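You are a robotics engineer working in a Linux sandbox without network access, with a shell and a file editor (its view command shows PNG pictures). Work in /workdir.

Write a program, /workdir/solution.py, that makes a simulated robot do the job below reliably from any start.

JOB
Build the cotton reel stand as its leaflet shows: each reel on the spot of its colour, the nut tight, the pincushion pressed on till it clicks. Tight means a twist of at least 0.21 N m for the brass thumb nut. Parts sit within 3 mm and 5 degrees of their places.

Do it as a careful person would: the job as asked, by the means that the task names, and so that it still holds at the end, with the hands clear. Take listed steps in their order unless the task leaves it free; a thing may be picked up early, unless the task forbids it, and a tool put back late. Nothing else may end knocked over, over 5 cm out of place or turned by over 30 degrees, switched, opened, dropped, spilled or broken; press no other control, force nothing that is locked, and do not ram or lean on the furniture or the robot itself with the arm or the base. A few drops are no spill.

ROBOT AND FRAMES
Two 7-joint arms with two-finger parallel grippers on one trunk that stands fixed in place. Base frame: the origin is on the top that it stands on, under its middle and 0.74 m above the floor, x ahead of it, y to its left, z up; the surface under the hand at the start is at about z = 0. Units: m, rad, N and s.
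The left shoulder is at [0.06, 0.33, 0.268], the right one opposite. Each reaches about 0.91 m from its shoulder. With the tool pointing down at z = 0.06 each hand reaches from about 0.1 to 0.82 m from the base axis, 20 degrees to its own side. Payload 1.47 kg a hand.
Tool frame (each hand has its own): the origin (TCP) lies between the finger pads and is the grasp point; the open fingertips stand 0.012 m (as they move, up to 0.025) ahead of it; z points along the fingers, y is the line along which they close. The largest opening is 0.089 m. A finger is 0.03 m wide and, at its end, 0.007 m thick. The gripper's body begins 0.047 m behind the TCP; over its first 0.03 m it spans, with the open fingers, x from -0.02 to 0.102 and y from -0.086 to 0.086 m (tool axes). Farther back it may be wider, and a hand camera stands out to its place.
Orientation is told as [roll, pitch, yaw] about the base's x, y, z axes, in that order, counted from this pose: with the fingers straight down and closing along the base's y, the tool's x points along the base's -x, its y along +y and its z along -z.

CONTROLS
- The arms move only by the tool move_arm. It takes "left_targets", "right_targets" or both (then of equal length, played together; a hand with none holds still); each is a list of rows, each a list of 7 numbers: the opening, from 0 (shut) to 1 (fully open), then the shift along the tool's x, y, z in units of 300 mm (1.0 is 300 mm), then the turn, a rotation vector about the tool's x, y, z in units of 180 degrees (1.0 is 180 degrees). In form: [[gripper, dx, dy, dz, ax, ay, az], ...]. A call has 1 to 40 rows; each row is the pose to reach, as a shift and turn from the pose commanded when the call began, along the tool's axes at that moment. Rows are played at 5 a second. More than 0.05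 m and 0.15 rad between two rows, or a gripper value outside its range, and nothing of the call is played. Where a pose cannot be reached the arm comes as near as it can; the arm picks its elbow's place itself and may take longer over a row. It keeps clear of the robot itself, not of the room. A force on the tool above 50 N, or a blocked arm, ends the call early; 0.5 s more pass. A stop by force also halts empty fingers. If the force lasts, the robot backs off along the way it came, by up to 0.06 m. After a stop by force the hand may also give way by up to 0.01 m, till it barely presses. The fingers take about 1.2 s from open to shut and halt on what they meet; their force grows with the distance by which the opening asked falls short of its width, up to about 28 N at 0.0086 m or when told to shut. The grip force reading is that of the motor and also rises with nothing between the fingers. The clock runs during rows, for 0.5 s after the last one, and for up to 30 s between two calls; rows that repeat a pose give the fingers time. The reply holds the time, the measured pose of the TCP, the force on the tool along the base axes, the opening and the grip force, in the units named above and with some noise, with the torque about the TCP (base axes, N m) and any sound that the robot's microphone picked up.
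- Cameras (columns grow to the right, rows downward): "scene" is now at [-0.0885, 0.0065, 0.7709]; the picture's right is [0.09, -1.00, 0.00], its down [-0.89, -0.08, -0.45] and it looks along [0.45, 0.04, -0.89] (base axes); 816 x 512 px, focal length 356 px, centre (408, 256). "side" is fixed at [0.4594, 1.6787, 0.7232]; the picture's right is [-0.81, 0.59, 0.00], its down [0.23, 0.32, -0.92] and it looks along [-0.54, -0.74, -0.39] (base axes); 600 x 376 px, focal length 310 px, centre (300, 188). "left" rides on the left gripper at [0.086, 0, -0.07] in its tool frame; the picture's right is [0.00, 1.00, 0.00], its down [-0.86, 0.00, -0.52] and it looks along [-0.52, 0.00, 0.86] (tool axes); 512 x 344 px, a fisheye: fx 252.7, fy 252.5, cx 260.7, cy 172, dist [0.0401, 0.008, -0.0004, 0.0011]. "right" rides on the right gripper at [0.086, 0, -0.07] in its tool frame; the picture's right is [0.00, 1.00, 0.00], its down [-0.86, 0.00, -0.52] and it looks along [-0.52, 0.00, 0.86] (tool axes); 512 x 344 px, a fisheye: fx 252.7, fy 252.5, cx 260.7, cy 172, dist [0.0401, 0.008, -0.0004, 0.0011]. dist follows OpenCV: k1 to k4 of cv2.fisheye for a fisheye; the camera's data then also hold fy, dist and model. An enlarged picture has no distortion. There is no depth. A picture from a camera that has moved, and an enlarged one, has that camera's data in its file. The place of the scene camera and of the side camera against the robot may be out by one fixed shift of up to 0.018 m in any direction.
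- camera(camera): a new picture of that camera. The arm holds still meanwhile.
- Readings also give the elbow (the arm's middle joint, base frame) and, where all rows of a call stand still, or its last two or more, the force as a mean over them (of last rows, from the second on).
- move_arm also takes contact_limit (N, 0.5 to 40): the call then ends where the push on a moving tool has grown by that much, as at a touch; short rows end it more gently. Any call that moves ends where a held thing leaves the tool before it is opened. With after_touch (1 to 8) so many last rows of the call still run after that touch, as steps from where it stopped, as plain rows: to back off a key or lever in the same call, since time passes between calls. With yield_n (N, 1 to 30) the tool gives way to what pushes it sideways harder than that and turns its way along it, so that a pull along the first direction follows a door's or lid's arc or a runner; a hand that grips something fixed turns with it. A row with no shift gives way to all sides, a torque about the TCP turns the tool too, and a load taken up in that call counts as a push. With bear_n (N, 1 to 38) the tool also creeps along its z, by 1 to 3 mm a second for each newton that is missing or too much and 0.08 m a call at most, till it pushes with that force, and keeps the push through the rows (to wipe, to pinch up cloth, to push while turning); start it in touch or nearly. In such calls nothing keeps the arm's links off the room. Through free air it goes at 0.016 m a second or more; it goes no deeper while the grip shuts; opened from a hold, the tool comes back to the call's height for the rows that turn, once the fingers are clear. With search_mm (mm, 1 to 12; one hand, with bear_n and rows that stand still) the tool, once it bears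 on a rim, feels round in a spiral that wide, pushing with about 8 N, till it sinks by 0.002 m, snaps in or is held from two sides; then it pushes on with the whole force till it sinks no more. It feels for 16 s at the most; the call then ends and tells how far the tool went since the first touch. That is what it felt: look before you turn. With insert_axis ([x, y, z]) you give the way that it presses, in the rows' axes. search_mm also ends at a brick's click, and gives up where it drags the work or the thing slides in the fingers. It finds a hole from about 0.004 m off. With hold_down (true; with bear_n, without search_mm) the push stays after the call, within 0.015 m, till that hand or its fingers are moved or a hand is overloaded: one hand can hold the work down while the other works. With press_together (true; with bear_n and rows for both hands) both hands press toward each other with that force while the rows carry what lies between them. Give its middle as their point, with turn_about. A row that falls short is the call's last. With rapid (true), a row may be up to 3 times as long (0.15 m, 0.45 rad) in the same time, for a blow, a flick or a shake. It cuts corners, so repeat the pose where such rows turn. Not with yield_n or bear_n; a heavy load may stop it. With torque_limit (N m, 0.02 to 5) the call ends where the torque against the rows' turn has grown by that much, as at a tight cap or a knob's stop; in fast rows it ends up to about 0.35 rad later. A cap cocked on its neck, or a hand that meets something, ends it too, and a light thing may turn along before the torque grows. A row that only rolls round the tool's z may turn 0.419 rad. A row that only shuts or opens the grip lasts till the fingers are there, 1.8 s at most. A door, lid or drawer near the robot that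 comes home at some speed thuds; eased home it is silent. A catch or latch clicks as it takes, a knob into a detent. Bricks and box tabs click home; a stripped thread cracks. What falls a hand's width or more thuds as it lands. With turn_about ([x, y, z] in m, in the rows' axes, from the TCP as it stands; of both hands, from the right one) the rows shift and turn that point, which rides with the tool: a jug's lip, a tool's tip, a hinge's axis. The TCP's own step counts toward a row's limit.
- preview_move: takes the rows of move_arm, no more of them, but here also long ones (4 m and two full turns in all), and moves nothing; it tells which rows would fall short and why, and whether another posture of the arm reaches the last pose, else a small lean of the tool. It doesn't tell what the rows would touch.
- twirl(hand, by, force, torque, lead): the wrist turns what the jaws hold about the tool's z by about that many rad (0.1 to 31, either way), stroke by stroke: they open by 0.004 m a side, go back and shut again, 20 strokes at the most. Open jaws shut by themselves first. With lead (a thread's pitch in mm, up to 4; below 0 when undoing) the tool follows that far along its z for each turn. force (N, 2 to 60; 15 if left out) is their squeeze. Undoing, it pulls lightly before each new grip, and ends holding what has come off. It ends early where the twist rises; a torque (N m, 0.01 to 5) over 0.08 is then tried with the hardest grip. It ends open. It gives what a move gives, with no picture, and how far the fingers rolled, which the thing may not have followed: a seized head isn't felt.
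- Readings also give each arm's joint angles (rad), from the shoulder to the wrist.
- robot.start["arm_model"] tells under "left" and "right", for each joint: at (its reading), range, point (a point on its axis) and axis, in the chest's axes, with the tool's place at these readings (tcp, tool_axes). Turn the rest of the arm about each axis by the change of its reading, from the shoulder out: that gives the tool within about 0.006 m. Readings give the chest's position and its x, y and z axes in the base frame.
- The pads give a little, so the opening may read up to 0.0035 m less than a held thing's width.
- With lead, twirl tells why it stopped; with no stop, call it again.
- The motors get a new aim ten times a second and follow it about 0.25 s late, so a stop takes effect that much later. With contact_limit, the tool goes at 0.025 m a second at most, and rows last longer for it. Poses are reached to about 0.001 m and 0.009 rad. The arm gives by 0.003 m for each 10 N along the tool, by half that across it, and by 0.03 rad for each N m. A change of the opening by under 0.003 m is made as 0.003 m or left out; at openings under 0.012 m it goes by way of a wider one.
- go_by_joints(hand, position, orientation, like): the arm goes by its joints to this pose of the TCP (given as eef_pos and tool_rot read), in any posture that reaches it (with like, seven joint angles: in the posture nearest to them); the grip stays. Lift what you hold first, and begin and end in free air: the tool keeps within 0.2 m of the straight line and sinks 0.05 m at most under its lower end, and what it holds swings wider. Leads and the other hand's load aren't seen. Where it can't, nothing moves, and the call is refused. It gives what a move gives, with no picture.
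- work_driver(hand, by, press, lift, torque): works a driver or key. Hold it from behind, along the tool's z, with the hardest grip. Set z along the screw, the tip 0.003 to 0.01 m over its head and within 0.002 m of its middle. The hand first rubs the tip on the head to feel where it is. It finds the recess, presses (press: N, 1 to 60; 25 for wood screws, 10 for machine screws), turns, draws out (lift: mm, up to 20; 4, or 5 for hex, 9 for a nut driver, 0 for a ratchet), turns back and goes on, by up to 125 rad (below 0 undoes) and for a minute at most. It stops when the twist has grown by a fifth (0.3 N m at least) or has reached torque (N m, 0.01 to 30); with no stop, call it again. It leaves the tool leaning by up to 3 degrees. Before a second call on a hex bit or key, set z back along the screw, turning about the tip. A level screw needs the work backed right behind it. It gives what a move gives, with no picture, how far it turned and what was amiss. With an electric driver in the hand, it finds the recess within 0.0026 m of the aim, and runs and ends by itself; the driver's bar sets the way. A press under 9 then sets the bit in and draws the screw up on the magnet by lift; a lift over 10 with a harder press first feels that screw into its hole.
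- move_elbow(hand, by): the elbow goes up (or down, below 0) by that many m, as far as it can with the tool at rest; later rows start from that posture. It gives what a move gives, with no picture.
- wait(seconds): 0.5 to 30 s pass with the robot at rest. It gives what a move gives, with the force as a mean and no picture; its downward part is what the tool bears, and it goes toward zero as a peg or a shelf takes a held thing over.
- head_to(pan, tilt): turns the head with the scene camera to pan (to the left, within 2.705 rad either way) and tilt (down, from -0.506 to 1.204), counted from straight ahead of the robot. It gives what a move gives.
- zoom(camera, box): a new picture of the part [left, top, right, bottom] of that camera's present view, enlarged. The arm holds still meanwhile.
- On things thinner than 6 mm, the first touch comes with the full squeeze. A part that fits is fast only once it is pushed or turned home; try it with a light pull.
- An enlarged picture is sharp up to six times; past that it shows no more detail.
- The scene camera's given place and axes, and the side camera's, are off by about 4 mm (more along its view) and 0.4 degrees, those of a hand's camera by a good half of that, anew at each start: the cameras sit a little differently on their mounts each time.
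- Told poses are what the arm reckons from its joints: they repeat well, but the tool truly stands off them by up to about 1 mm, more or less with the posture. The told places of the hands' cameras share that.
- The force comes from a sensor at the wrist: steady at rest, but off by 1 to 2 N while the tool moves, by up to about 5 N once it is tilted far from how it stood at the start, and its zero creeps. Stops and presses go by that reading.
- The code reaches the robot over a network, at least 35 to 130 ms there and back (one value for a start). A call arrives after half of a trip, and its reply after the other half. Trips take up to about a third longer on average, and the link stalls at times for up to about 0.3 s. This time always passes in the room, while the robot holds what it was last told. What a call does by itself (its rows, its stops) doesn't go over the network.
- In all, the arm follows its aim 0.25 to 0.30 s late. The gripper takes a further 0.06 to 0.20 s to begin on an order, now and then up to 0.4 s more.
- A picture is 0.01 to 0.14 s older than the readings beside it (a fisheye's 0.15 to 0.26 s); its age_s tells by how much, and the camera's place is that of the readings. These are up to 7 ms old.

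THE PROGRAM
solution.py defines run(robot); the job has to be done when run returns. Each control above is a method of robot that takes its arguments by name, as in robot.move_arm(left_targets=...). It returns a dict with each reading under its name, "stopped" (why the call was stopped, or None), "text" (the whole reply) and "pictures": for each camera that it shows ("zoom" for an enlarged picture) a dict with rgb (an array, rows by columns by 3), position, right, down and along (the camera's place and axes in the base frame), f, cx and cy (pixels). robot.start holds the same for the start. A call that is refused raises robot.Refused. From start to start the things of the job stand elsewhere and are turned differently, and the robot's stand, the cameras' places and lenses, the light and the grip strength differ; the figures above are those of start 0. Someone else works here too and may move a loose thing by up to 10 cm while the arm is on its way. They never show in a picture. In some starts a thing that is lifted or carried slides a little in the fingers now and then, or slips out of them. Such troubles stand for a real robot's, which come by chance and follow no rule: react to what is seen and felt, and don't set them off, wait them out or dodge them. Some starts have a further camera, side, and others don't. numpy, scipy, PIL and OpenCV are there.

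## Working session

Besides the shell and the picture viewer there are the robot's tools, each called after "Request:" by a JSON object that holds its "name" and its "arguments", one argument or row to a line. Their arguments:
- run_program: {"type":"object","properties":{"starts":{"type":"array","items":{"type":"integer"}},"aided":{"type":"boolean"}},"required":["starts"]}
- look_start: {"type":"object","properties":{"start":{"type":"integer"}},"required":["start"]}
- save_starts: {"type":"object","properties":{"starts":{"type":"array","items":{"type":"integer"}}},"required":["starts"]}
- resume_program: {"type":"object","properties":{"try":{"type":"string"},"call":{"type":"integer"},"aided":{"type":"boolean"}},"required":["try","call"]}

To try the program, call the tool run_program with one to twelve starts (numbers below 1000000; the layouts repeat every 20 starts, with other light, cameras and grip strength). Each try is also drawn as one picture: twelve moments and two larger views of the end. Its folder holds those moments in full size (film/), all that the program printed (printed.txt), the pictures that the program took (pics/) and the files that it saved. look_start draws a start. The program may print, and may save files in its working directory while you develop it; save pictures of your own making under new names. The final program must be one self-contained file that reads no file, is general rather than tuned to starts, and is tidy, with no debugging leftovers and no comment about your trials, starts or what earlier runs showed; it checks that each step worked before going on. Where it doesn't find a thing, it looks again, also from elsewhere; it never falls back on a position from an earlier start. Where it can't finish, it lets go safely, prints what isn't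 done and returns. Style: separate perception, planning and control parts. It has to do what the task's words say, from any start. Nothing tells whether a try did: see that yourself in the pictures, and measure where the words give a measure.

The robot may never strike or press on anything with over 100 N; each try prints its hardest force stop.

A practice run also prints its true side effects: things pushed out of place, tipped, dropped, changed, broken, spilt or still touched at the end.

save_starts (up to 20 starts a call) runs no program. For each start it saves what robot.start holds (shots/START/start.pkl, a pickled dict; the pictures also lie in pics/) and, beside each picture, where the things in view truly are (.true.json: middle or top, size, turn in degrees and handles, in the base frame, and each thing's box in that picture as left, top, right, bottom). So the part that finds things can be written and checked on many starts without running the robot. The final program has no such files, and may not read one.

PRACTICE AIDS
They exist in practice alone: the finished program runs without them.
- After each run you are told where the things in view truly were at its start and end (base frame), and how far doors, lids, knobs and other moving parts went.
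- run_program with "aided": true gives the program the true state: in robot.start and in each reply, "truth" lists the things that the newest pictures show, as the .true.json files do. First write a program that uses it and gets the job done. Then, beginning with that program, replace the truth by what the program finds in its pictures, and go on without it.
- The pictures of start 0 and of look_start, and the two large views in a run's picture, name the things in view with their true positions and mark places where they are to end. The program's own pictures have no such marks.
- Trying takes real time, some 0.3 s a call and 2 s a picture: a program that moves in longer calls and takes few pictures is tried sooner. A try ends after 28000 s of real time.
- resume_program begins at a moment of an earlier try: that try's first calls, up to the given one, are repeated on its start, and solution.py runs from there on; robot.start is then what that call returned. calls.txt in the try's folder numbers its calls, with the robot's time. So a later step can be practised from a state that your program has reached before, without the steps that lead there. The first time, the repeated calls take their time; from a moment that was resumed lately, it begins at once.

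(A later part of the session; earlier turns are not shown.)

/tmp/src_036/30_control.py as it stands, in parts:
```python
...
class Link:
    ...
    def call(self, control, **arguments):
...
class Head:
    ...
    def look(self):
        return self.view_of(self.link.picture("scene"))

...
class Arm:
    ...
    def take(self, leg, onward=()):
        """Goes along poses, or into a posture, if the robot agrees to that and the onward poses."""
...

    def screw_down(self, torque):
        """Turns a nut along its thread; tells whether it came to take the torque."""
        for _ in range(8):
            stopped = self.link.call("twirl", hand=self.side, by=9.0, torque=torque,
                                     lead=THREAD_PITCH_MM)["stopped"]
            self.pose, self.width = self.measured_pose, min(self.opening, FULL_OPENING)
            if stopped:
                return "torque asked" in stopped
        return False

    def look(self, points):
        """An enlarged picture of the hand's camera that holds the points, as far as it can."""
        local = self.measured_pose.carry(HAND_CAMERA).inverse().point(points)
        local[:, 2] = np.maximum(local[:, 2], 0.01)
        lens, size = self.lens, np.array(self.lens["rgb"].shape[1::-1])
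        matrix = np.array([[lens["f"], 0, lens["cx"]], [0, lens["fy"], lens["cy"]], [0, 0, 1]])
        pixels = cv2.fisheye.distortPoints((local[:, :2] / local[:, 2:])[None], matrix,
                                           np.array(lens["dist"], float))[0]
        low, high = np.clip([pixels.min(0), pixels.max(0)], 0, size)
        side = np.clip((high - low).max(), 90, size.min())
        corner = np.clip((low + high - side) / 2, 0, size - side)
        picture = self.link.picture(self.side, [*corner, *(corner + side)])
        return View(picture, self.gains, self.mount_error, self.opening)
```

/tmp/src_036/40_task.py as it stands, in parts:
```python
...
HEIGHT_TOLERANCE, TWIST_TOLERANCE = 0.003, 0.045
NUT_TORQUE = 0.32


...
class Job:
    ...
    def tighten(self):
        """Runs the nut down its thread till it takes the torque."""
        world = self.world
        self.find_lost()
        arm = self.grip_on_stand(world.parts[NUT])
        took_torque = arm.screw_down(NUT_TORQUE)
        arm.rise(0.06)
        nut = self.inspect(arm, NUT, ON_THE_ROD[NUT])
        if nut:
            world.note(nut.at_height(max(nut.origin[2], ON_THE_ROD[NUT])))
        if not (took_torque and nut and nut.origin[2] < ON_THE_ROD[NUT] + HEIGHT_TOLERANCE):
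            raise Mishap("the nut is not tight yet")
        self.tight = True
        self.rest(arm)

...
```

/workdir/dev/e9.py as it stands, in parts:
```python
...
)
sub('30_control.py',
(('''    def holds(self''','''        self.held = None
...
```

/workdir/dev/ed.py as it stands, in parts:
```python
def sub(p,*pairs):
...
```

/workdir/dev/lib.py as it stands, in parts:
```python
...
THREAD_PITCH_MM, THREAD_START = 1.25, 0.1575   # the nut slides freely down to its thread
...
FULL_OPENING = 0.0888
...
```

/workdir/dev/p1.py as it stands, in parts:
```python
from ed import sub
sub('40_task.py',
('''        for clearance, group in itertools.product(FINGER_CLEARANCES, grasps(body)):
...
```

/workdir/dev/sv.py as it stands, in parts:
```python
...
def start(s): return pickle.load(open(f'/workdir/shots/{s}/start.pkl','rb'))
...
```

```bash
cd /workdir; grep -h "twirl" runs/036_*/trace.txt | cut -c1-600 | head -40
```

```text
[452  747.2]   * twirl {'hand': 'left', 'by': 9.0, 'torque': 0.32, 'lead': 1.25} [0.3281, 0.0095, 0.1817] F [0.3, -0.2, 0.1] open 0.042 fingers rolled: 9.006 | strokes: 4
[453  788.2]   * twirl {'hand': 'left', 'by': 9.0, 'torque': 0.32, 'lead': 1.25} [0.3279, 0.0103, 0.1799] F [0.6, -0.3, 0.1] open 0.042 fingers rolled: 9.006 | strokes: 5
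[454  829.0]   * twirl {'hand': 'left', 'by': 9.0, 'torque': 0.32, 'lead': 1.25} [0.3275, 0.0106, 0.1774] F [0.4, -0.5, 0.3] open 0.042 fingers rolled: 9.006 | strokes: 5
[455  870.3]   * twirl {'hand': 'left', 'by': 9.0, 'torque': 0.32, 'lead': 1.25} [0.3274, 0.0104, 0.176] F [0.6, -0.4, -0.1] open 0.042 fingers rolled: 9.006 | strokes: 5
[456  887.2]   * twirl {'hand': 'left', 'by': 9.0, 'torque': 0.32, 'lead': 1.25} [0.3281, 0.01, 0.1748] F [0.6, -0.4, 0.3] open 0.042 fingers rolled: 2.566 | strokes: 3 | stopped: the twist at the wrist rose to the torque asked for
[488  773.1]   * twirl {'hand': 'right', 'by': 9.0, 'torque': 0.32, 'lead': 1.25} [0.3575, -0.1842, 0.1823] F [0.6, -0.6, 0.1] open 0.0451 fingers rolled: 9.006 | strokes: 5
[489  813.7]   * twirl {'hand': 'right', 'by': 9.0, 'torque': 0.32, 'lead': 1.25} [0.3582, -0.1847, 0.1804] F [1.0, -0.8, 0.0] open 0.0448 fingers rolled: 9.006 | strokes: 5
[490  854.9]   * twirl {'hand': 'right', 'by': 9.0, 'torque': 0.32, 'lead': 1.25} [0.3581, -0.1843, 0.1781] F [0.7, -0.8, 0.0] open 0.0448 fingers rolled: 9.006 | strokes: 5
[491  885.9]   * twirl {'hand': 'right', 'by': 9.0, 'torque': 0.32, 'lead': 1.25} [0.3584, -0.1844, 0.1757] F [0.7, -0.7, -0.2] open 0.0448 fingers rolled: 9.006 | strokes: 4
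[492  911.6]   * twirl {'hand': 'right', 'by': 9.0, 'torque': 0.32, 'lead': 1.25} [0.3581, -0.1848, 0.175] F [0.7, -0.8, -0.3] open 0.0448 fingers rolled: 2.217 | strokes: 3 | stopped: the twist at the wrist rose to the torque asked for
[446  781.6]   * twirl {'hand': 'left', 'by': 9.0, 'torque': 0.32, 'lead': 1.25} [0.3501, 0.0392, 0.1813] F [-0.2, -0.4, 0.1] open 0.0448 fingers rolled: 9.006 | strokes: 4
[447  821.4]   * twirl {'hand': 'left', 'by': 9.0, 'torque': 0.32, 'lead': 1.25} [0.3504, 0.0396, 0.1797] F [0.0, -0.4, -0.1] open 0.0448 fingers rolled: 9.006 | strokes: 4
[448  861.5]   * twirl {'hand': 'left', 'by': 9.0, 'torque': 0.32, 'lead': 1.25} [0.3507, 0.0397, 0.1775] F [-0.3, -0.3, 0.0] open 0.0448 fingers rolled: 9.006 | strokes: 4
[449  902.5]   * twirl {'hand': 'left', 'by': 9.0, 'torque': 0.32, 'lead': 1.25} [0.3508, 0.0396, 0.1745] F [-0.4, -0.3, -0.3] open 0.0448 fingers rolled: 9.006 | strokes: 5
[450  927.5]   * twirl {'hand': 'left', 'by': 9.0, 'torque': 0.32, 'lead': 1.25} [0.3508, 0.0392, 0.1748] F [0.0, 0.0, 0.0] open 0.042 fingers rolled: 2.461 | strokes: 4 | stopped: the twist at the wrist rose to the torque asked for
[444  760.7]   * twirl {'hand': 'left', 'by': 9.0, 'torque': 0.32, 'lead': 1.25} [0.3751, 0.0044, 0.1819] F [0.5, -0.4, -0.4] open 0.0443 fingers rolled: 9.006 | strokes: 4
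[445  801.0]   * twirl {'hand': 'left', 'by': 9.0, 'torque': 0.32, 'lead': 1.25} [0.3752, 0.0036, 0.1806] F [1.1, -0.4, -0.6] open 0.0443 fingers rolled: 9.006 | strokes: 5
[446  841.2]   * twirl {'hand': 'left', 'by': 9.0, 'torque': 0.32, 'lead': 1.25} [0.3754, 0.0038, 0.1786] F [0.6, -0.4, -0.4] open 0.0443 fingers rolled: 9.006 | strokes: 5
[447  881.8]   * twirl {'hand': 'left', 'by': 9.0, 'torque': 0.32, 'lead': 1.25} [0.3753, 0.0043, 0.1757] F [0.6, 0.0, -0.4] open 0.044 fingers rolled: 9.006 | strokes: 5
[448  897.1]   * twirl {'hand': 'left', 'by': 9.0, 'torque': 0.32, 'lead': 1.25} [0.3756, 0.0044, 0.1752] F [0.6, -0.4, -0.6] open 0.0421 fingers rolled: 1.449 | strokes: 3 | stopped: the twist at the wrist rose to the torque asked for
[446  745.6]   * twirl {'hand': 'right', 'by': 9.0, 'torque': 0.32, 'lead': 1.25} [0.4179, -0.1245, 0.181] F [0.6, 0.2, -0.4] open 0.0437 fingers rolled: 9.006 | strokes: 4
[447  784.5]   * twirl {'hand': 'right', 'by': 9.0, 'torque': 0.32, 'lead': 1.25} [0.4179, -0.1251, 0.1789] F [0.1, 0.2, -0.6] open 0.0428 fingers rolled: 9.006 | strokes: 4
[448  824.2]   * twirl {'hand': 'right', 'by': 9.0, 'torque': 0.32, 'lead': 1.25} [0.4179, -0.125, 0.1766] F [0.7, 0.4, -0.5] open 0.0417 fingers rolled: 9.006 | strokes: 5
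[449  864.8]   * twirl {'hand': 'right', 'by': 9.0, 'torque': 0.32, 'lead': 1.25} [0.4173, -0.1251, 0.1751] F [0.8, 0.0, -0.4] open 0.0417 fingers rolled: 9.006 | strokes: 5
[450  881.8]   * twirl {'hand': 'right', 'by': 9.0, 'torque': 0.32, 'lead': 1.25} [0.4171, -0.1238, 0.1747] F [0.7, 0.3, -0.2] open 0.042 fingers rolled: 2.025 | strokes: 3 | stopped: the twist at the wrist rose to the torque asked for
[518  862.2]   * twirl {'hand': 'left', 'by': 9.0, 'torque': 0.32, 'lead': 1.25} [0.2762, 0.0582, 0.1821] F [0.5, -0.5, -0.9] open 0.0419 fingers rolled: 9.006 | strokes: 5
[519  892.8]   * twirl {'hand': 'left', 'by': 9.0, 'torque': 0.32, 'lead': 1.25} [0.276, 0.0583, 0.1799] F [0.8, -0.8, -0.8] open 0.0419 fingers rolled: 9.006 | strokes: 4
[520  932.3]   * twirl {'hand': 'left', 'by': 9.0, 'torque': 0.32, 'lead': 1.25} [0.2761, 0.0585, 0.1779] F [0.4, -0.7, -0.8] open 0.0419 fingers rolled: 9.006 | strokes: 4
[521  972.1]   * twirl {'hand': 'left', 'by': 9.0, 'torque': 0.32, 'lead': 1.25} [0.2761, 0.0585, 0.1754] F [0.4, -0.6, -0.5] open 0.0419 fingers rolled: 9.006 | strokes: 4
[522  996.8]   * twirl {'hand': 'left', 'by': 9.0, 'torque': 0.32, 'lead': 1.25} [0.2763, 0.0577, 0.1746] F [0.5, -0.5, -0.8] open 0.0419 fingers rolled: 2.025 | strokes: 3 | stopped: the twist at the wrist rose to the torque asked for
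```

```bash
cd /workdir; cp solution.py /tmp/solution_037.py; cat > solution.py <<'EOF'
def run(robot):
    print(robot.start["text"][-900:])
EOF
sed -n 300,420p runs/037_start208/calls.txt | awk '{printf "%s:%s:%s ", $1,$2,$4} END {print ""}' | cut -c1-2500
```

```text
300:512.6:preview_move 301:515.4:move_arm 302:516.9:go_by_joints 303:517.0:preview_move 304:518.8:move_arm 305:518.8:zoom 306:520.9:move_arm 307:523.7:move_arm 308:523.8:zoom 309:525.3:move_arm 310:525.4:zoom 311:527.1:move_arm 312:527.3:preview_move 313:530.5:move_arm 314:531.9:go_by_joints 315:532.0:preview_move 316:533.9:move_arm 317:534.0:zoom 318:535.7:move_arm 319:537.5:move_arm 320:538.8:move_arm 321:540.4:move_arm 322:540.4:zoom 323:540.7:preview_move 324:544.3:move_arm 325:546.0:go_by_joints 326:546.0:preview_move 327:547.6:move_arm 328:548.7:go_by_joints 329:574.1:preview_move 330:576.5:move_arm 331:578.4:go_by_joints 332:578.5:preview_move 333:580.9:move_arm 334:582.7:go_by_joints 335:582.8:camera 336:583.2:camera 337:583.3:zoom 338:583.4:zoom 339:583.5:zoom 340:583.6:zoom 341:613.6:preview_move 342:616.0:move_arm 343:617.8:go_by_joints 344:618.0:preview_move 345:620.4:move_arm 346:622.1:go_by_joints 347:623.5:move_arm 348:623.5:preview_move 349:626.7:move_arm 350:626.8:zoom 351:630.8:move_arm 352:633.6:move_arm 353:633.6:zoom 354:635.4:move_arm 355:635.4:zoom 356:637.1:move_arm 357:637.4:preview_move 358:639.9:move_arm 359:641.2:go_by_joints 360:641.3:preview_move 361:643.7:move_arm 362:643.7:zoom 363:645.1:move_arm 364:646.8:move_arm 365:648.0:move_arm 366:649.5:move_arm 367:649.6:zoom 368:649.9:preview_move 369:654.2:move_arm 370:655.8:go_by_joints 371:657.6:move_arm 372:657.6:preview_move 373:660.4:move_arm 374:661.9:go_by_joints 375:662.0:preview_move 376:664.6:move_arm 377:665.9:go_by_joints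 378:666.0:preview_move 379:668.4:move_arm 380:668.4:zoom 381:670.1:move_arm 382:672.9:move_arm 383:672.9:zoom 384:674.4:move_arm 385:674.5:zoom 386:676.2:move_arm 387:676.4:preview_move 388:679.2:move_arm 389:679.2:zoom 390:680.6:move_arm 391:682.3:move_arm 392:683.5:move_arm 393:685.1:move_arm 394:685.1:zoom 395:685.5:preview_move 396:689.4:move_arm 397:691.1:go_by_joints 398:691.2:preview_move 399:693.0:move_arm 400:694.1:go_by_joints 401:695.5:move_arm 402:695.6:preview_move 403:699.0:move_arm 404:699.0:zoom 405:700.4:move_arm 406:703.1:move_arm 407:703.2:zoom 408:704.7:move_arm 409:704.7:zoom 410:706.4:move_arm 411:706.6:preview_move 412:708.7:move_arm 413:710.1:go_by_joints 414:710.2:preview_move 415:712.8:move_arm 416:714.1:go_by_joints 417:714.1:preview_move 418:715.5:move_arm 419:715.6:zoom 420:717.0:move_arm 
```

Request:
{"name": "resume_program", "arguments": {
  "try": "037_start208",
  "call": 473
}}

```text
start 208: the program ran to its end; ended at 970 s after 0 calls; force stops 0; side effects: none; picture: runs/038_start208/film.png
truly, at the start (base frame, m): reel stand base middle [0.337, -0.02, 0.09], turned -179.0 degrees; red cotton reel middle [0.403, 0.383, 0.023], turned -39.0 degrees; orange cotton reel middle [0.29, 0.15, 0.023], turned 62.0 degrees; yellow cotton reel middle [0.281, 0.352, 0.023], turned -84.0 degrees; green cotton reel middle [0.415, 0.112, 0.023], turned -40.0 degrees; blue cotton reel middle [0.194, -0.204, 0.023], turned 117.0 degrees; purple cotton reel middle [0.476, 0.085, 0.023], turned 12.0 degrees; small white cotton reel middle [0.258, -0.148, 0.016], turned -171.0 degrees; small black cotton reel middle [0.404, -0.317, 0.016], turned 61.0 degrees; small pink cotton reel middle [0.202, 0.071, 0.016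], turned 138.0 degrees; turned column middle [0.482, 0.24, 0.04], turned -70.0 degrees; upper tier middle [0.422, -0.195, 0.022], turned 9.0 degrees; brass thumb nut middle [0.411, -0.374, 0.007], turned 75.0 degrees; pincushion middle [0.125, -0.122, 0.019], turned -167.0 degrees; reel stand leaflet middle [0.627, -0.04, 0.133], turned -90.0 degrees; red peg middle [0.401, 0.48, 0.065], turned 90.0 degrees
truly, at the end (base frame, m): reel stand base middle [0.337, -0.02, 0.09], turned -178.0 degrees; red cotton reel middle [0.273, -0.021, 0.049], turned 8.0 degrees; orange cotton reel middle [0.306, -0.075, 0.049], turned 118.0 degrees; yellow cotton reel middle [0.371, -0.073, 0.049], turned -37.0 degrees; green cotton reel middle [0.401, -0.017, 0.049], turned -128.0 degrees; blue cotton reel middle [0.368, 0.037, 0.049], turned -142.0 degrees; purple cotton reel middle [0.303, 0.036, 0.049], turned 128.0 degrees; small white cotton reel middle [0.306, -0.039, 0.13], turned 110.0 degrees; small black cotton reel middle [0.369, -0.036, 0.13], turned 127.0 degrees; small pink cotton reel middle [0.335, 0.018, 0.13], turned 137.0 degrees; turned column middle [0.337, -0.02, 0.066], turned -70.0 degrees; upper tier middle [0.337, -0.019, 0.128], turned -176.0 degrees; brass thumb nut middle [0.337, -0.02, 0.157], turned 41.0 degrees; pincushion middle [0.125, -0.122, 0.019], turned -167.0 degrees; reel stand leaflet middle [0.627, -0.04, 0.133], turned -90.0 degrees; red peg middle [0.401, 0.48, 0.065], turned 90.0 degrees
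eef_pos: [0.2665, 0.5042, 0.4919]
left_tool_rot: [-0.002, -0.002, 2.616]
left_force: [0.0, -0.1, 0.0]
left_mean force: [0.02, -0.09, 0.09]
left_ft_torque: [0.02, 0.01, 0.01]
left_opening: 0.0395
left_finger_force: 0.1
left_joint angles: [-0.646, -0.524, -0.03, 1.744, -0.019, 1.922, -1.203]
left_elbow: [-0.022, 0.2699, 0.548]
right_eef_pos: [0.337, -0.0202, 0.1745]
right_tool_rot: [-0.007, 0.003, 1.344]
right_force: [0.5, 0.2, 0.3]
right_mean force: [0.59, 0.21, 0.26]
right_ft_torque: [-0.03, 0.07, -0.01]
right_opening: 0.0416
right_finger_force: 0.0
right_joint angles: [-0.422, -0.333, 1.208, 2.314, 0.368, 0.981, 2.351]
right_elbow: [0.0091, -0.253, 0.5509]
chest position: [0.0003, 0.0001, 0.2681]
chest axes: [[1.0, 0.0, 0.0], [0.0, 1.0, 0.0], [0.0, 0.0, 1.0]]
head pan, tilt: [-0.119, 1.1]
fingers rolled: 1.047
strokes: 3
stopped: it turns too hard, or the strokes slip, at about 0.25 N m
```

```bash
cd /workdir/dev; cat ed.py; grep -h -o "stopped: [a-z ,]*\(at about [0-9.]* N m\)\?" ../runs/*/trace.txt | sort | uniq -c | sort -rn | head -20; grep -h "twirl" ../runs/*/trace.txt | grep -v "rolled: 9.0" | grep -v "torque asked" | cut -c1-300 | head
```

```text
def sub(p,*pairs):
    p='/workdir/src/'+p
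    s=open(p).read()
    for a,b in pairs:
        if isinstance(a,tuple):
            assert s.count(a[0])==1,(p,a,s.count(a[0]))
            i=s.index(a[0]); j=s.index(a[1],i) if a[1] else len(s); s=s[:i]+b+s[j:]
        else:
            assert s.count(a)==1,(p,a,s.count(a))
            s=s.replace(a,b)
    open(p,'w').write(s)
     43 stopped: the twist at the wrist rose to the torque asked for
     21 stopped: stopped in row 
```

```bash
cd /workdir; cat src/15_world.py; cat dev/log.py
```

```text
def find_clutter(view, walls, leaflets, bodies):
    """Posts round every coloured thing on the table that is none of the bodies."""
    known = np.zeros(view.rgb.shape[:2], np.uint8)
    for body in bodies:
        draw(known, view.camera, body, "hidden")
    for foot in leaflets:
        corners = leaflet_points(np.array([[-0.5], [0.5]]) * LEAFLET_WIDTH, [0.0, 1.0])
        fill_hull(known, view.camera, foot + corners.reshape(-1, 3), HIDDEN)

    def square(metres):
        return np.ones((1 + round(metres / view.camera.pixel_size(np.zeros(3))),) * 2, np.uint8)

    vivid = np.linalg.norm(cv2.blur(view.chroma, (3, 3)), axis=2) > 0.12
    strange = (vivid & (cv2.dilate(known, square(0.016)) == 0)).astype(np.uint8)
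    strange = cv2.dilate(cv2.morphologyEx(strange, cv2.MORPH_OPEN, square(0.005)), square(0.006))
    heights = np.arange(0.0, 0.15, 0.005)
    cells = np.array([(x, y, 0.0) for x in np.arange(0.0, walls[0] - 0.05, 0.01)
                      for y in np.arange(walls[1] + 0.05, FAR_LEFT, 0.01)])
    filled = sample(strange, view.camera.project(cells[:, None] + heights[:, None] * UP))
    mostly = np.cumsum(filled, axis=1) >= 0.75 * np.arange(1, len(heights) + 1)
    tops = (heights * filled * mostly).max(1) * filled[:, 0]
    return np.column_stack([cells[:, :2], np.full(len(cells), 0.007), tops + 0.01])[tops > 0]


# ---- What is known of the table ------------------------------------------------------

GLIMPSED, SEEN, SURELY_SEEN = 0.5, 0.6, 0.68    # scores of a sighting
UNMOVED_BONUS = 0.04                            # from above, a nut looks alike either way up
TRACKED = 0.45                                  # the support of a fit


class World:
    """The room, and the last place at which each part was seen."""

    def __init__(self):
        self.walls, self.leaflets = None, []
        self.clutter = np.empty((0, 4))
        self.parts = {}
        self.mounted = set()
        self.lost = set()                       # not where they were last seen
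        self.fallen = set()                     # these may lie on their sides

    def loose(self):
        return [shape for shape in LOOSE_PARTS if shape not in self.mounted]

    def stand(self):
        return [body for shape, body in self.parts.items() if shape in {BASE, *self.mounted}]

    def riders(self, host):
        return [self.parts[shape] for shape in LOOSE_PARTS
                if shape in self.mounted and HOST[shape] is host]

    def neighbours(self, shape):
        """The loose parts that may be in the way of a hand that takes this one, nearest first."""
        gaps = {other: np.linalg.norm(self.parts[other].middle - self.parts[shape].middle)
                - other.radius for other in self.loose() if other is not shape}
        return sorted((other for other in gaps if gaps[other] < 0.09), key=gaps.get)

    def nearer_than(self, body, eye):
        """The parts that may hide some of this one; the flat ones with pins hardly do."""
        distance = np.linalg.norm(body.middle - eye)
        return [other for shape, other in self.parts.items()
                if shape is not body.shape and not shape.pins
                and np.linalg.norm(other.middle - eye) < distance]

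    def seat(self, shape):
        return seat_on(self.parts[HOST[shape]], shape)

    def stand_shape(self):
        """The base and all that is mounted on it, as one shape."""
        inner = [self.parts[BASE].inverse().carry(self.parts[shape]) for shape in self.mounted]
        return replace(BASE, solids=BASE.solids + tuple(
            solid.placed(body) for body in inner for solid in body.shape.solids))

    def tier_twist(self):
        return wrap(self.parts[TIER].yaw - self.parts[BASE].yaw)

    def at_turn_of(self, shape):
        """The world as it will be when this part's turn has come."""
        future = copy.copy(self)
        future.parts, future.mounted = dict(self.parts), set(self.mounted)
        for earlier in LOOSE_PARTS[:LOOSE_PARTS.index(shape)]:
            future.parts[earlier] = future.seat(earlier)
            future.mounted.add(earlier)
        return future

    def note(self, body):
        """Notes a part's new place; what is mounted on it goes along."""
        for rider in self.riders(body.shape):
            self.note(body.carry(self.parts[body.shape].inverse().carry(rider)))
        self.parts[body.shape] = body
        self.lost.discard(body.shape)

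    def note_drop(self, body):
        """Notes where a part left the fingers; where it came to rest has yet to be seen."""
        self.note(body)
        self.lost.add(body.shape)
        self.fallen.add(body.shape)

    def read_room(self, view):
        self.walls = find_walls(view) or self.walls
        self.leaflets = find_leaflets(view) or self.leaflets

    def read_table(self, view):
        self.parts = {shape: body for shape, body in self.parts.items() if shape is BASE}
        self.spot(view, [BASE, *LOOSE_PARTS])
        self.clutter = find_clutter(view, self.walls, self.leaflets, self.parts.values())

    def decks(self):
        """The z of each level top of the stand, with the part that it belongs to."""
        return {body.origin[2] + z: body for body in self.stand() for *_, z in body.shape.pins}

    def ways_to_rest(self, shape):
        """Lists of the poses in which a part may be found; a fallen one also on the stand."""
        if shape is BASE or shape not in self.fallen:
            return [resting_poses(self.stand_shape() if shape is BASE else shape)]
        return [resting_poses(shape, level, lean)
                for level in (0.0, *self.decks()) for lean in (0.0, *shape.leans)]

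    def spot(self, view, shapes):
        """Looks for parts, notes them and returns their shapes."""
        found = [Sighting(replace(body, shape=shape), score)
                 for shape in shapes for poses in self.ways_to_rest(shape)
                 for body, score in sightings(view, poses)]
        for shape in self.fallen.intersection(shapes, self.parts, LOOSE_PARTS) - self.lost:
            body, score = judge(view, fit_resting(view, self.parts[shape]))
            found.append(Sighting(body, score + UNMOVED_BONUS))
        taken = [body for body in self.stand() if BASE not in shapes]
        for body, score in sorted(found, key=lambda sighting: -sighting.score):
            before = self.parts.get(body.shape)
            moved = before is not None and np.linalg.norm(before.middle - body.middle) > 0.04
            if (score > (SURELY_SEEN if moved else SEEN) and self._is_open(view, body, taken)
                    and all(other.shape is not body.shape for other in taken)):
                taken.append(body)
                self.note(body)
                if moved or before is None:
                    nearby = post_distances(self.clutter, body.rim_points()) < 0.01
                    self.clutter = self.clutter[~nearby]
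        return {body.shape for body in taken} & {*shapes}

    def _is_open(self, view, body, others):
        """Whether the body would have support and room, and the camera a free sight of it."""
        if body.bottom > 0.005 and not any(
                abs(body.bottom - level) < 0.005
                and np.linalg.norm((body.middle - deck.origin)[:2]) < deck.shape.radius
                for level, deck in self.decks().items()):
            return False
        eye, (ahead, right) = view.camera.position, self.walls
        ray = np.linspace(body.middle, eye, int(np.linalg.norm(eye - body.middle) / 0.004))
        on_table = 0.015 < body.middle[0] < ahead and right < body.middle[1] < FAR_LEFT
        if not on_table or any(leaflet_distances(foot, ray).min() < 0 for foot in self.leaflets):
            return False
        posts = np.reshape([post for other in others for post in other.posts()
                            if post[3] > body.bottom + 0.005], (-1, 4))
        radii = 0.6 * body.shape.radius * (np.arange(len(ray)) == 0)
        return bool(np.all(post_distances(posts, ray, radii) > 0))

    def track(self, view, host, cover=None):
        """Measures the base or the mounted tier anew; false if the picture shows it has gone.

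        The cover is a part that hides some of it.
        """
        body, in_front = self.parts[host], [cover] if cover else []
        riders = [body.inverse().carry(r) for r in self.riders(host) if r.shape is not TIER]
        if host is BASE and TIER in self.mounted:
            in_front += [self.parts[TIER], *self.riders(TIER)]
        fit = fit_any_twist(partial(fit_resting, view, in_front=in_front, riders=riders), body)
        if fit.support > TRACKED:
            self.note(fit.body)
        return fit.support > TRACKED or fit.edges is None

    def confirm(self, view, shape, height):
        """A part as the picture shows it on its pin, at about this height; or None."""
        seat = self.seat(shape).at_height(height)
        order = nearest_last(view, [seat] + [b for b in self.stand() if b.shape is not shape])
        in_front = order[[body.shape for body in order].index(shape) + 1:]
        fit = fit_any_twist(partial(fit_on_pin, view, in_front=in_front), seat)
        return fit.body if judge(view, fit, in_front, alone=False).score > SEEN else None



# ---- development logging (never part of the final file)
import pickle, time, traceback, sys
np.set_printoptions(precision=4, suppress=True, linewidth=200)
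_LOG = []; _L = {}
def _note(*a):
    _L['f'].write(f"[{_L['n']:3d} {_L['link'].readings['time_s']:6.1f}] " + ' '.join(str(round(float(x), 4)) if isinstance(x, (float, np.floating)) else str(x) for x in a) + '\n'); _L['f'].flush()
def _mm(v): return np.round(np.asarray(v) * 1000, 1).tolist()
def _wrap(cls, name, after=None, before=None):
    orig = getattr(cls, name)
    def f(*a, **k):
        if before: before(*a, **k)
        r = orig(*a, **k)
        if after: after(r, *a, **k)
        return r
    setattr(cls, name, f)
class _G:
    def __getattr__(s, k): return globals()[k]
    def __setattr__(s, k, v): globals()[k] = v
def _after_call(r, link, control, **k):
    _L['n'] += 1
    t = r if isinstance(r, str) else r['text']
    if control == 'preview_move':
        if 'every' not in t: _note('PREVIEW', t[:200])
        return
    extra = [l for l in t.split('\n') if not l.startswith(('left_', 'right_', 'time_s', 'chest', 'head ')) and l.strip()]
    if control in ('move_arm', 'twirl', 'go_by_joints') and (r['stopped'] or 'heard' in t or 'search_mm' in k or control == 'twirl'):
        side = k.get('hand') or ('left' if 'left_targets' in k else 'right')
        _note('  *', control, {a: b for a, b in k.items() if 'targets' not in a and a not in ('like', 'position', 'orientation')}, r[side + '_eef_pos'], 'F', r[side + '_force'], 'open', r[side + '_opening'], ' | '.join(extra)[:420])
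    if control in ('camera', 'zoom'):
        _L['pic'] = r['pictures'][k['camera'] if control == 'camera' else 'zoom']; _L['truth'] = r.get('truth')
_wrap(Link, 'call', _after_call)
def _state(job):
    w = job.world; B = lambda b: b and (b.shape.name, b.origin, b.axes)
    return dict(parts=[B(b) for b in w.parts.values()], mounted=[s.name for s in w.mounted], held=[B(a.held) for a in job.arms], walls=w.walls, leaflets=w.leaflets, clutter=w.clutter,
                joints=[a.posture.joints for a in job.arms])
def _after_look(v, arm, pts):
    pic = dict(_L['pic'])
    _LOG.append(dict(n=_L['n'], tag=sys._getframe(2).f_code.co_name, side=arm.side, pic=pic, gains=arm.gains, mount=arm.mount_error, opening=arm.opening, truth=_L['truth'], state=_state(_L['job'])))
_wrap(Arm, 'look', _after_look)
_wrap(Job, 'mount', before=lambda j, s: _note('== mount', s.name))
_wrap(Job, 'move_aside', before=lambda j, s: _note('== aside', s.name))
_wrap(Job, 'find_lost', before=lambda j: j.world.lost and _note('== search', [s.name for s in j.world.lost]))
_wrap(Job, 'sweep', before=lambda j, s: _note('== sweep', s.name))
_wrap(Job, 'look_round', lambda r, j: _note('shift', _mm(j.head.shift), 'walls', j.world.walls))
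_wrap(_G(), 'calibrate', lambda r, v, f: _note('calib', len(v), _mm(r[0]), 'base', r[1].origin, round(np.degrees(r[1].yaw), 1), 'miss', _mm(r[2])))
_wrap(Job, 'grasp', before=lambda j, a, e, p: _note('grasp', a.side, 'tilt', round(-np.arcsin(p.axes[2, 0]), 2), 'yaw', round(np.degrees(p.yaw)), e.origin))
def _after_fit(r, view, *a, **k):
    who = sys._getframe(2).f_code.co_name
    if who == "fit_any_twist": who = sys._getframe(3).f_code.co_name
    if who in ('measure_between_fingers', 'track', 'line_up', 'confirm'):
        b0 = view.tool.carry(a[0]) if who == 'line_up' else a[0]
        d = r.body.origin - b0.origin
        _note('   ', who[:7], r.body.shape.name[:8], 'sup', round(r.support, 2), 'n', len(r.edges.local) if r.edges else 0, 'd', _mm(d @ view.tool.axes if who[0] in 'ml' else d), 'rot', np.round(np.degrees(rotation_vector(r.body.axes @ b0.axes.T)), 1).tolist())
for _n in ('fit_resting', 'fit_held', 'fit_on_pin'): _wrap(_G(), _n, _after_fit)
_wrap(_G(), 'judge', lambda r, *a, **k: _note('    judge', round(r.score, 2)) if k.get('alone') is False else None)
_mi = Mishap.__init__
def _minit(s, m): _mi(s, m); _note('!! MISHAP', m)
Mishap.__init__ = _minit
_ji = Job.__init__
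def _jinit(s, robot): _ji(s, robot); _L.update(job=s, link=s.link, n=0, f=open('trace.txt', 'w'))
Job.__init__ = _jinit
_run = run
def run(robot):
    try:
        _run(robot)
    except Exception:
        _note(traceback.format_exc()); print(traceback.format_exc()[-300:])
    finally:
        _note('end cpu', round(time.process_time()))
        pickle.dump(_LOG, open('looks.pkl', 'wb'))
_tr = Arm.travel
def _travel(arm, poses):
    try: _tr(arm, poses)
    finally:
        m = arm.measured_pose
        open('miss.txt', 'a').write(f"{_L['n']} {arm.side} {sys._getframe(1).f_code.co_name} {len(poses)} " + ' '.join(map(str, _mm(m.origin - poses[-1].origin) + _mm(rotation_vector(m.axes @ poses[-1].axes.T)))) + '\n')
Arm.travel = _travel
_wrap(Job, 'back_out', lambda r, j, a: _note('== back_out', a.side, r, len(a.trail)))
```

```bash
cd /workdir; cat > solution.py <<'EOF'
def run(robot):
    for t in (0.32, 0.32, 0.32):
        r = robot.twirl(hand="right", by=9.0, torque=t, lead=1.25)
        print(r["right_eef_pos"], r["right_tool_rot"], r["right_opening"], r["text"].split("head pan")[1].replace("\n", " | "))
EOF
```

```text
(no output)
```

Request:
{"name": "resume_program", "arguments": {
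  "try": "037_start208",
  "call": 473
}}

```text
start 208: the program ran to its end; ended at 1008 s after 3 calls; force stops 0; side effects: none; picture: runs/039_start208/film.png
truly, at the start (base frame, m): reel stand base middle [0.337, -0.02, 0.09], turned -179.0 degrees; red cotton reel middle [0.403, 0.383, 0.023], turned -39.0 degrees; orange cotton reel middle [0.29, 0.15, 0.023], turned 62.0 degrees; yellow cotton reel middle [0.281, 0.352, 0.023], turned -84.0 degrees; green cotton reel middle [0.415, 0.112, 0.023], turned -40.0 degrees; blue cotton reel middle [0.194, -0.204, 0.023], turned 117.0 degrees; purple cotton reel middle [0.476, 0.085, 0.023], turned 12.0 degrees; small white cotton reel middle [0.258, -0.148, 0.016], turned -171.0 degrees; small black cotton reel middle [0.404, -0.317, 0.016], turned 61.0 degrees; small pink cotton reel middle [0.202, 0.071, 0.016], turned 138.0 degrees; turned column middle [0.482, 0.24, 0.04], turned -70.0 degrees; upper tier middle [0.422, -0.195, 0.022], turned 9.0 degrees; brass thumb nut middle [0.411, -0.374, 0.007], turned 75.0 degrees; pincushion middle [0.125, -0.122, 0.019], turned -167.0 degrees; reel stand leaflet middle [0.627, -0.04, 0.133], turned -90.0 degrees; red peg middle [0.401, 0.48, 0.065], turned 90.0 degrees
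truly, at the end (base frame, m): reel stand base middle [0.337, -0.02, 0.09], turned -178.0 degrees; red cotton reel middle [0.273, -0.021, 0.049], turned 8.0 degrees; orange cotton reel middle [0.306, -0.075, 0.049], turned 118.0 degrees; yellow cotton reel middle [0.371, -0.073, 0.049], turned -37.0 degrees; green cotton reel middle [0.401, -0.017, 0.049], turned -128.0 degrees; blue cotton reel middle [0.368, 0.037, 0.049], turned -142.0 degrees; purple cotton reel middle [0.303, 0.036, 0.049], turned 128.0 degrees; small white cotton reel middle [0.306, -0.039, 0.13], turned 111.0 degrees; small black cotton reel middle [0.369, -0.036, 0.13], turned 127.0 degrees; small pink cotton reel middle [0.335, 0.018, 0.13], turned 137.0 degrees; turned column middle [0.337, -0.02, 0.066], turned -70.0 degrees; upper tier middle [0.337, -0.019, 0.128], turned -176.0 degrees; brass thumb nut middle [0.337, -0.02, 0.157], turned 31.0 degrees; pincushion middle [0.125, -0.122, 0.019], turned -167.0 degrees; reel stand leaflet middle [0.627, -0.04, 0.133], turned -90.0 degrees; red peg middle [0.401, 0.48, 0.065], turned 90.0 degrees
[0.3372, -0.0201, 0.1742] [-0.005, 0.002, 0.979] 0.0441 , tilt: [-0.119, 1.1] | fingers rolled: 0.175 | strokes: 2 | stopped: the twist at the wrist rose to the torque asked for
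[0.3374, -0.02, 0.174] [-0.002, 0.002, 0.974] 0.0416 , tilt: [-0.119, 1.1] | fingers rolled: 0.017 | strokes: 2 | stopped: the twist at the wrist rose to the torque asked for
[0.3375, -0.0198, 0.1737] [0.0, 0.002, 0.945] 0.042 , tilt: [-0.119, 1.1] | fingers rolled: 0.017 | strokes: 2 | stopped: the twist at the wrist rose to the torque asked for
```

```bash
cd /workdir/dev; python3 - <<'EOF'
from ed import sub
sub('30_control.py',
(('    def screw_down(self, torque):','    def look(self, points):'),
'''    def screw_down(self, torque):
        """Turns a nut along its thread; returns the twist that it came to take.

        Fingers that slip short of the torque take hold anew, twice at the most.
        """
        slips = []
        for _ in range(10):
            stopped = self.link.call("twirl", hand=self.side, by=9.0, torque=torque,
                                     lead=THREAD_PITCH_MM)["stopped"] or ""
            self.pose, self.width = self.measured_pose, min(self.opening, FULL_OPENING)
            if "torque asked" in stopped:
                return torque
            slip = re.findall(r"slip, at about ([\\d.]+) N m", stopped)
            slips += map(float, slip)
            if len(slips) > 2 or (stopped and not slip):
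                break
        return max(slips, default=0.0)

'''))
sub('40_task.py',
('NUT_TORQUE = 0.32\n','NUT_TORQUE, LEAST_NUT_TORQUE = 0.32, 0.22       # aimed at, and accepted from a weak grip\n'),
('took_torque = arm.screw_down(NUT_TORQUE)','took_torque = arm.screw_down(NUT_TORQUE) >= LEAST_NUT_TORQUE'))
EOF
cd ..; ./build.sh; python3 dev/lint.py; ./build.sh dev/log.py
```

```text
2390 solution.py
unused def run 2382
long function resemblance 43
[]
2470 solution.py
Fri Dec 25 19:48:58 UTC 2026
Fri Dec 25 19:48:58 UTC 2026
```

Request:
{"name": "run_program", "arguments": {
  "starts": [208,212,213,214,215,216]
}}

```text
start 208: the program ran to its end; ended at 982 s after 528 calls; force stops 0; side effects: none; picture: runs/040_start208/film.png
truly, at the start (base frame, m): reel stand base middle [0.337, -0.02, 0.09], turned -179.0 degrees; red cotton reel middle [0.403, 0.383, 0.023], turned -39.0 degrees; orange cotton reel middle [0.29, 0.15, 0.023], turned 62.0 degrees; yellow cotton reel middle [0.281, 0.352, 0.023], turned -84.0 degrees; green cotton reel middle [0.415, 0.112, 0.023], turned -40.0 degrees; blue cotton reel middle [0.194, -0.204, 0.023], turned 117.0 degrees; purple cotton reel middle [0.476, 0.085, 0.023], turned 12.0 degrees; small white cotton reel middle [0.258, -0.148, 0.016], turned -171.0 degrees; small black cotton reel middle [0.404, -0.317, 0.016], turned 61.0 degrees; small pink cotton reel middle [0.202, 0.071, 0.016], turned 138.0 degrees; turned column middle [0.482, 0.24, 0.04], turned -70.0 degrees; upper tier middle [0.422, -0.195, 0.022], turned 9.0 degrees; brass thumb nut middle [0.411, -0.374, 0.007], turned 75.0 degrees; pincushion middle [0.125, -0.122, 0.019], turned -167.0 degrees; reel stand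 leaflet middle [0.627, -0.04, 0.133], turned -90.0 degrees; red peg middle [0.401, 0.48, 0.065], turned 90.0 degrees
truly, at the end (base frame, m): reel stand base middle [0.335, -0.02, 0.09], turned -177.0 degrees; red cotton reel middle [0.271, -0.023, 0.049], turned 83.0 degrees; orange cotton reel middle [0.305, -0.076, 0.049], turned 118.0 degrees; yellow cotton reel middle [0.37, -0.074, 0.049], turned -37.0 degrees; green cotton reel middle [0.399, -0.016, 0.049], turned -126.0 degrees; blue cotton reel middle [0.364, 0.038, 0.049], turned -141.0 degrees; purple cotton reel middle [0.3, 0.035, 0.049], turned 62.0 degrees; small white cotton reel middle [0.305, -0.04, 0.13], turned -156.0 degrees; small black cotton reel middle [0.369, -0.037, 0.13], turned 128.0 degrees; small pink cotton reel middle [0.334, 0.018, 0.13], turned 141.0 degrees; turned column middle [0.335, -0.02, 0.066], turned -72.0 degrees; upper tier middle [0.335, -0.02, 0.128], turned -177.0 degrees; brass thumb nut middle [0.335, -0.02, 0.157], turned 40.0 degrees; pincushion middle [0.335, -0.02, 0.188], turned -122.0 degrees; red peg middle [0.401, 0.48, 0.065], turned 90.0 degrees; red peg middle [0.401, 0.54, 0.065], turned 90.0 degrees
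Trying again: the small black reel is not where it was.
The stand is built.

start 212: the program ran to its end; ended at 984 s after 516 calls; force stops 0; side effects: none; picture: runs/040_start212/film.png
truly, at the start (base frame, m): reel stand base middle [0.224, 0.025, 0.09], turned 93.0 degrees; red cotton reel middle [0.227, 0.256, 0.023], turned -143.0 degrees; orange cotton reel middle [0.432, 0.357, 0.023], turned -13.0 degrees; yellow cotton reel middle [0.306, 0.218, 0.023], turned 50.0 degrees; green cotton reel middle [0.29, 0.324, 0.023], turned -159.0 degrees; blue cotton reel middle [0.421, 0.019, 0.023], turned -66.0 degrees; purple cotton reel middle [0.16, 0.175, 0.023], turned 75.0 degrees; small white cotton reel middle [0.455, -0.074, 0.016], turned 61.0 degrees; small black cotton reel middle [0.412, -0.179, 0.016], turned 21.0 degrees; small pink cotton reel middle [0.362, -0.111, 0.016], turned 29.0 degrees; turned column middle [0.374, 0.373, 0.04], turned -91.0 degrees; upper tier middle [0.183, -0.229, 0.022], turned -8.0 degrees; brass thumb nut middle [0.403, -0.311, 0.007], turned -84.0 degrees; pincushion middle [0.342, -0.244, 0.019], turned -85.0 degrees; reel stand leaflet middle [0.624, 0.074, 0.133], turned -90.0 degrees; red peg middle [0.458, 0.58, 0.065], turned 90.0 degrees
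truly, at the end (base frame, m): reel stand base middle [0.225, 0.025, 0.09], turned 93.0 degrees; red cotton reel middle [0.222, 0.09, 0.049], turned -113.0 degrees; orange cotton reel middle [0.168, 0.055, 0.049], turned 75.0 degrees; yellow cotton reel middle [0.17, -0.009, 0.049], turned 112.0 degrees; green cotton reel middle [0.227, -0.038, 0.049], turned 157.0 degrees; blue cotton reel middle [0.282, -0.003, 0.049], turned 23.0 degrees; purple cotton reel middle [0.279, 0.06, 0.049], turned -126.0 degrees; small white cotton reel middle [0.206, 0.056, 0.13], turned 102.0 degrees; small black cotton reel middle [0.208, -0.008, 0.13], turned -156.0 degrees; small pink cotton reel middle [0.263, 0.027, 0.13], turned 134.0 degrees; turned column middle [0.225, 0.026, 0.066], turned -98.0 degrees; upper tier middle [0.225, 0.025, 0.128], turned 92.0 degrees; brass thumb nut middle [0.225, 0.025, 0.157], turned -76.0 degrees; pincushion middle [0.225, 0.025, 0.188], turned -70.0 degrees; red peg middle [0.401, 0.58, 0.065], turned 90.0 degrees
Trying again: the thumb nut is not where it was.
The stand is built.

start 213: the program ran to its end; ended at 890 s after 467 calls; force stops 0; side effects: none; picture: runs/040_start213/film.png
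truly, at the start (base frame, m): reel stand base middle [0.379, -0.034, 0.09], turned -97.0 degrees; red cotton reel middle [0.357, 0.348, 0.023], turned 9.0 degrees; orange cotton reel middle [0.312, 0.218, 0.023], turned -16.0 degrees; yellow cotton reel middle [0.494, 0.282, 0.023], turned -85.0 degrees; green cotton reel middle [0.314, 0.149, 0.023], turned -22.0 degrees; blue cotton reel middle [0.402, 0.288, 0.023], turned -54.0 degrees; purple cotton reel middle [0.206, -0.053, 0.023], turned 127.0 degrees; small white cotton reel middle [0.448, -0.196, 0.016], turned -145.0 degrees; small black cotton reel middle [0.177, 0.064, 0.016], turned 99.0 degrees; small pink cotton reel middle [0.456, 0.096, 0.016], turned -70.0 degrees; turned column middle [0.264, 0.352, 0.04], turned 167.0 degrees; upper tier middle [0.332, -0.216, 0.022], turned -79.0 degrees; brass thumb nut middle [0.214, -0.125, 0.007], turned 140.0 degrees; pincushion middle [0.537, -0.27, 0.019], turned -58.0 degrees; reel stand leaflet middle [0.604, 0.002, 0.133], turned -90.0 degrees; red peg middle [0.401, 0.58, 0.065], turned 90.0 degrees
truly, at the end (base frame, m): reel stand base middle [0.378, -0.034, 0.09], turned -97.0 degrees; red cotton reel middle [0.37, -0.098, 0.049], turned 161.0 degrees; orange cotton reel middle [0.43, -0.073, 0.049], turned 82.0 degrees; yellow cotton reel middle [0.438, -0.009, 0.049], turned -130.0 degrees; green cotton reel middle [0.386, 0.029, 0.049], turned -7.0 degrees; blue cotton reel middle [0.327, 0.004, 0.049], turned -7.0 degrees; purple cotton reel middle [0.319, -0.059, 0.049], turned 35.0 degrees; small white cotton reel middle [0.391, -0.069, 0.13], turned 3.0 degrees; small black cotton reel middle [0.4, -0.004, 0.13], turned 70.0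 degrees; small pink cotton reel middle [0.34, -0.029, 0.13], turned -10.0 degrees; turned column middle [0.378, -0.034, 0.066], turned 137.0 degrees; upper tier middle [0.378, -0.034, 0.128], turned -98.0 degrees; brass thumb nut middle [0.378, -0.034, 0.157], turned 114.0 degrees; pincushion middle [0.378, -0.034, 0.188], turned -58.0 degrees; red peg middle [0.401, 0.58, 0.065], turned 90.0 degrees
Trying again: the orange reel is not between the fingers.
Trying again: things round the orange reel have moved.
The stand is built.

start 214: the program ran to its end; ended at 900 s after 483 calls; force stops 0; side effects: none; picture: runs/040_start214/film.png
truly, at the start (base frame, m): reel stand base middle [0.248, -0.099, 0.09], turned 14.0 degrees; red cotton reel middle [0.326, 0.145, 0.023], turned -22.0 degrees; orange cotton reel middle [0.344, 0.09, 0.023], turned -173.0 degrees; yellow cotton reel middle [0.162, 0.142, 0.023], turned -64.0 degrees; green cotton reel middle [0.466, 0.071, 0.023], turned 8.0 degrees; blue cotton reel middle [0.258, -0.274, 0.023], turned -102.0 degrees; purple cotton reel middle [0.414, -0.25, 0.023], turned -26.0 degrees; small white cotton reel middle [0.539, -0.487, 0.016], turned 146.0 degrees; small black cotton reel middle [0.253, -0.588, 0.016], turned -2.0 degrees; small pink cotton reel middle [0.396, -0.463, 0.016], turned -87.0 degrees; turned column middle [0.4, -0.103, 0.04], turned -136.0 degrees; upper tier middle [0.286, -0.412, 0.022], turned -25.0 degrees; brass thumb nut middle [0.184, -0.557, 0.007], turned -1.0 degrees; pincushion middle [0.407, -0.528, 0.019], turned 37.0 degrees; reel stand leaflet middle [0.565, -0.2, 0.133], turned -89.0 degrees; red peg middle [0.408, 0.33, 0.065],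 turned 90.0 degrees
truly, at the end (base frame, m): reel stand base middle [0.248, -0.099, 0.09], turned 14.0 degrees; red cotton reel middle [0.309, -0.083, 0.049], turned -67.0 degrees; orange cotton reel middle [0.265, -0.037, 0.049], turned 53.0 degrees; yellow cotton reel middle [0.203, -0.053, 0.049], turned 98.0 degrees; green cotton reel middle [0.186, -0.115, 0.049], turned -34.0 degrees; blue cotton reel middle [0.23, -0.161, 0.049], turned 149.0 degrees; purple cotton reel middle [0.292, -0.144, 0.049], turned -8.0 degrees; small white cotton reel middle [0.275, -0.073, 0.13], turned 66.0 degrees; small black cotton reel middle [0.213, -0.088, 0.13], turned -38.0 degrees; small pink cotton reel middle [0.257, -0.135, 0.13], turned -98.0 degrees; turned column middle [0.248, -0.099, 0.066], turned -140.0 degrees; upper tier middle [0.248, -0.099, 0.128], turned 14.0 degrees; brass thumb nut middle [0.248, -0.099, 0.157], turned -34.0 degrees; pincushion middle [0.248, -0.099, 0.188], turned 37.0 degrees; red peg middle [0.351, 0.39, 0.065], turned 90.0 degrees
The stand is built.

start 215: the program ran to its end; ended at 1146 s after 588 calls; force stops 0; side effects: none; picture: runs/040_start215/film.png
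truly, at the start (base frame, m): reel stand base middle [0.411, 0.018, 0.09], turned 10.0 degrees; red cotton reel middle [0.245, 0.086, 0.023], turned 141.0 degrees; orange cotton reel middle [0.522, 0.358, 0.023], turned 10.0 degrees; yellow cotton reel middle [0.402, 0.42, 0.023], turned -98.0 degrees; green cotton reel middle [0.169, 0.085, 0.023], turned -30.0 degrees; blue cotton reel middle [0.2, 0.41, 0.023], turned 120.0 degrees; purple cotton reel middle [0.334, 0.293, 0.023], turned 128.0 degrees; small white cotton reel middle [0.289, -0.28, 0.016], turned -124.0 degrees; small black cotton reel middle [0.138, 0.19, 0.016], turned -157.0 degrees; small pink cotton reel middle [0.363, -0.316, 0.016], turned -95.0 degrees; turned column middle [0.52, 0.455, 0.04], turned -165.0 degrees; upper tier middle [0.13, -0.134, 0.022], turned -6.0 degrees; brass thumb nut middle [0.528, -0.216, 0.007], turned -162.0 degrees; pincushion middle [0.62, -0.247, 0.019], turned 92.0 degrees; reel stand leaflet middle [0.627, 0.06, 0.133], turned -90.0 degrees; red peg middle [0.401, 0.58, 0.065], turned 90.0 degrees
truly, at the end (base frame, m): reel stand base middle [0.41, 0.018, 0.09], turned 9.0 degrees; red cotton reel middle [0.473, 0.028, 0.049], turned 172.0 degrees; orange cotton reel middle [0.433, 0.078, 0.049], turned -63.0 degrees; yellow cotton reel middle [0.37, 0.068, 0.049], turned -116.0 degrees; green cotton reel middle [0.347, 0.009, 0.049], turned 23.0 degrees; blue cotton reel middle [0.387, -0.041, 0.049], turned 82.0 degrees; purple cotton reel middle [0.451, -0.031, 0.049], turned 141.0 degrees; small white cotton reel middle [0.438, 0.041, 0.13], turned -139.0 degrees; small black cotton reel middle [0.375, 0.031, 0.13], turned 112.0 degrees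; small pink cotton reel middle [0.416, -0.02, 0.13], turned -171.0 degrees; turned column middle [0.41, 0.018, 0.066], turned 172.0 degrees; upper tier middle [0.41, 0.017, 0.128], turned 10.0 degrees; brass thumb nut middle [0.41, 0.018, 0.157], turned 173.0 degrees; pincushion middle [0.41, 0.018, 0.188], turned 94.0 degrees; red peg middle [0.401, 0.58, 0.065], turned 90.0 degrees
Trying again: the left arm was stopped: stopped in row 5 (left hand): the held thing left the tool; the commanded pose is now the measured one.
Trying again: the thumb nut is not where it was.
Trying again: the thumb nut rests another way up than it seemed.
The stand is built.

start 216: the program ran to its end; ended at 878 s after 440 calls; force stops 0; side effects: none; picture: runs/040_start216/film.png
truly, at the start (base frame, m): reel stand base middle [0.414, -0.036, 0.09], turned -85.0 degrees; red cotton reel middle [0.238, -0.153, 0.023], turned -18.0 degrees; orange cotton reel middle [0.501, 0.368, 0.023], turned -89.0 degrees; yellow cotton reel middle [0.314, 0.317, 0.023], turned -39.0 degrees; green cotton reel middle [0.411, 0.243, 0.023], turned -153.0 degrees; blue cotton reel middle [0.209, 0.016, 0.023], turned -15.0 degrees; purple cotton reel middle [0.29, 0.175, 0.023], turned -29.0 degrees; small white cotton reel middle [0.133, -0.098, 0.016], turned 127.0 degrees; small black cotton reel middle [0.512, -0.363, 0.016], turned -179.0 degrees; small pink cotton reel middle [0.424, -0.391, 0.016], turned 77.0 degrees; turned column middle [0.405, 0.122, 0.04], turned 11.0 degrees; upper tier middle [0.378, -0.24, 0.022], turned 65.0 degrees; brass thumb nut middle [0.145, -0.238, 0.007], turned -38.0 degrees; pincushion middle [0.308, -0.441, 0.019],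 turned 1.0 degrees; reel stand leaflet middle [0.627, -0.04, 0.133], turned -90.0 degrees; red peg middle [0.401, 0.48, 0.065], turned 90.0 degrees
truly, at the end (base frame, m): reel stand base middle [0.414, -0.036, 0.09], turned -85.0 degrees; red cotton reel middle [0.42, -0.098, 0.049], turned 7.0 degrees; orange cotton reel middle [0.472, -0.062, 0.049], turned -179.0 degrees; yellow cotton reel middle [0.466, 0.002, 0.049], turned -68.0 degrees; green cotton reel middle [0.407, 0.029, 0.049], turned -127.0 degrees; blue cotton reel middle [0.355, -0.008, 0.049], turned -113.0 degrees; purple cotton reel middle [0.361, -0.072, 0.049], turned 88.0 degrees; small white cotton reel middle [0.435, -0.066, 0.13], turned 98.0 degrees; small black cotton reel middle [0.429, -0.001, 0.13], turned 151.0 degrees; small pink cotton reel middle [0.377, -0.039, 0.13], turned -158.0 degrees; turned column middle [0.413, -0.036, 0.066], turned 6.0 degrees; upper tier middle [0.414, -0.036, 0.128], turned -84.0 degrees; brass thumb nut middle [0.414, -0.036, 0.157], turned -34.0 degrees; pincushion middle [0.414, -0.036, 0.188], turned 3.0 degrees; red peg middle [0.401, 0.48, 0.065], turned 90.0 degrees; red peg middle [0.401, 0.54, 0.065], turned 90.0 degrees
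The stand is built.
```

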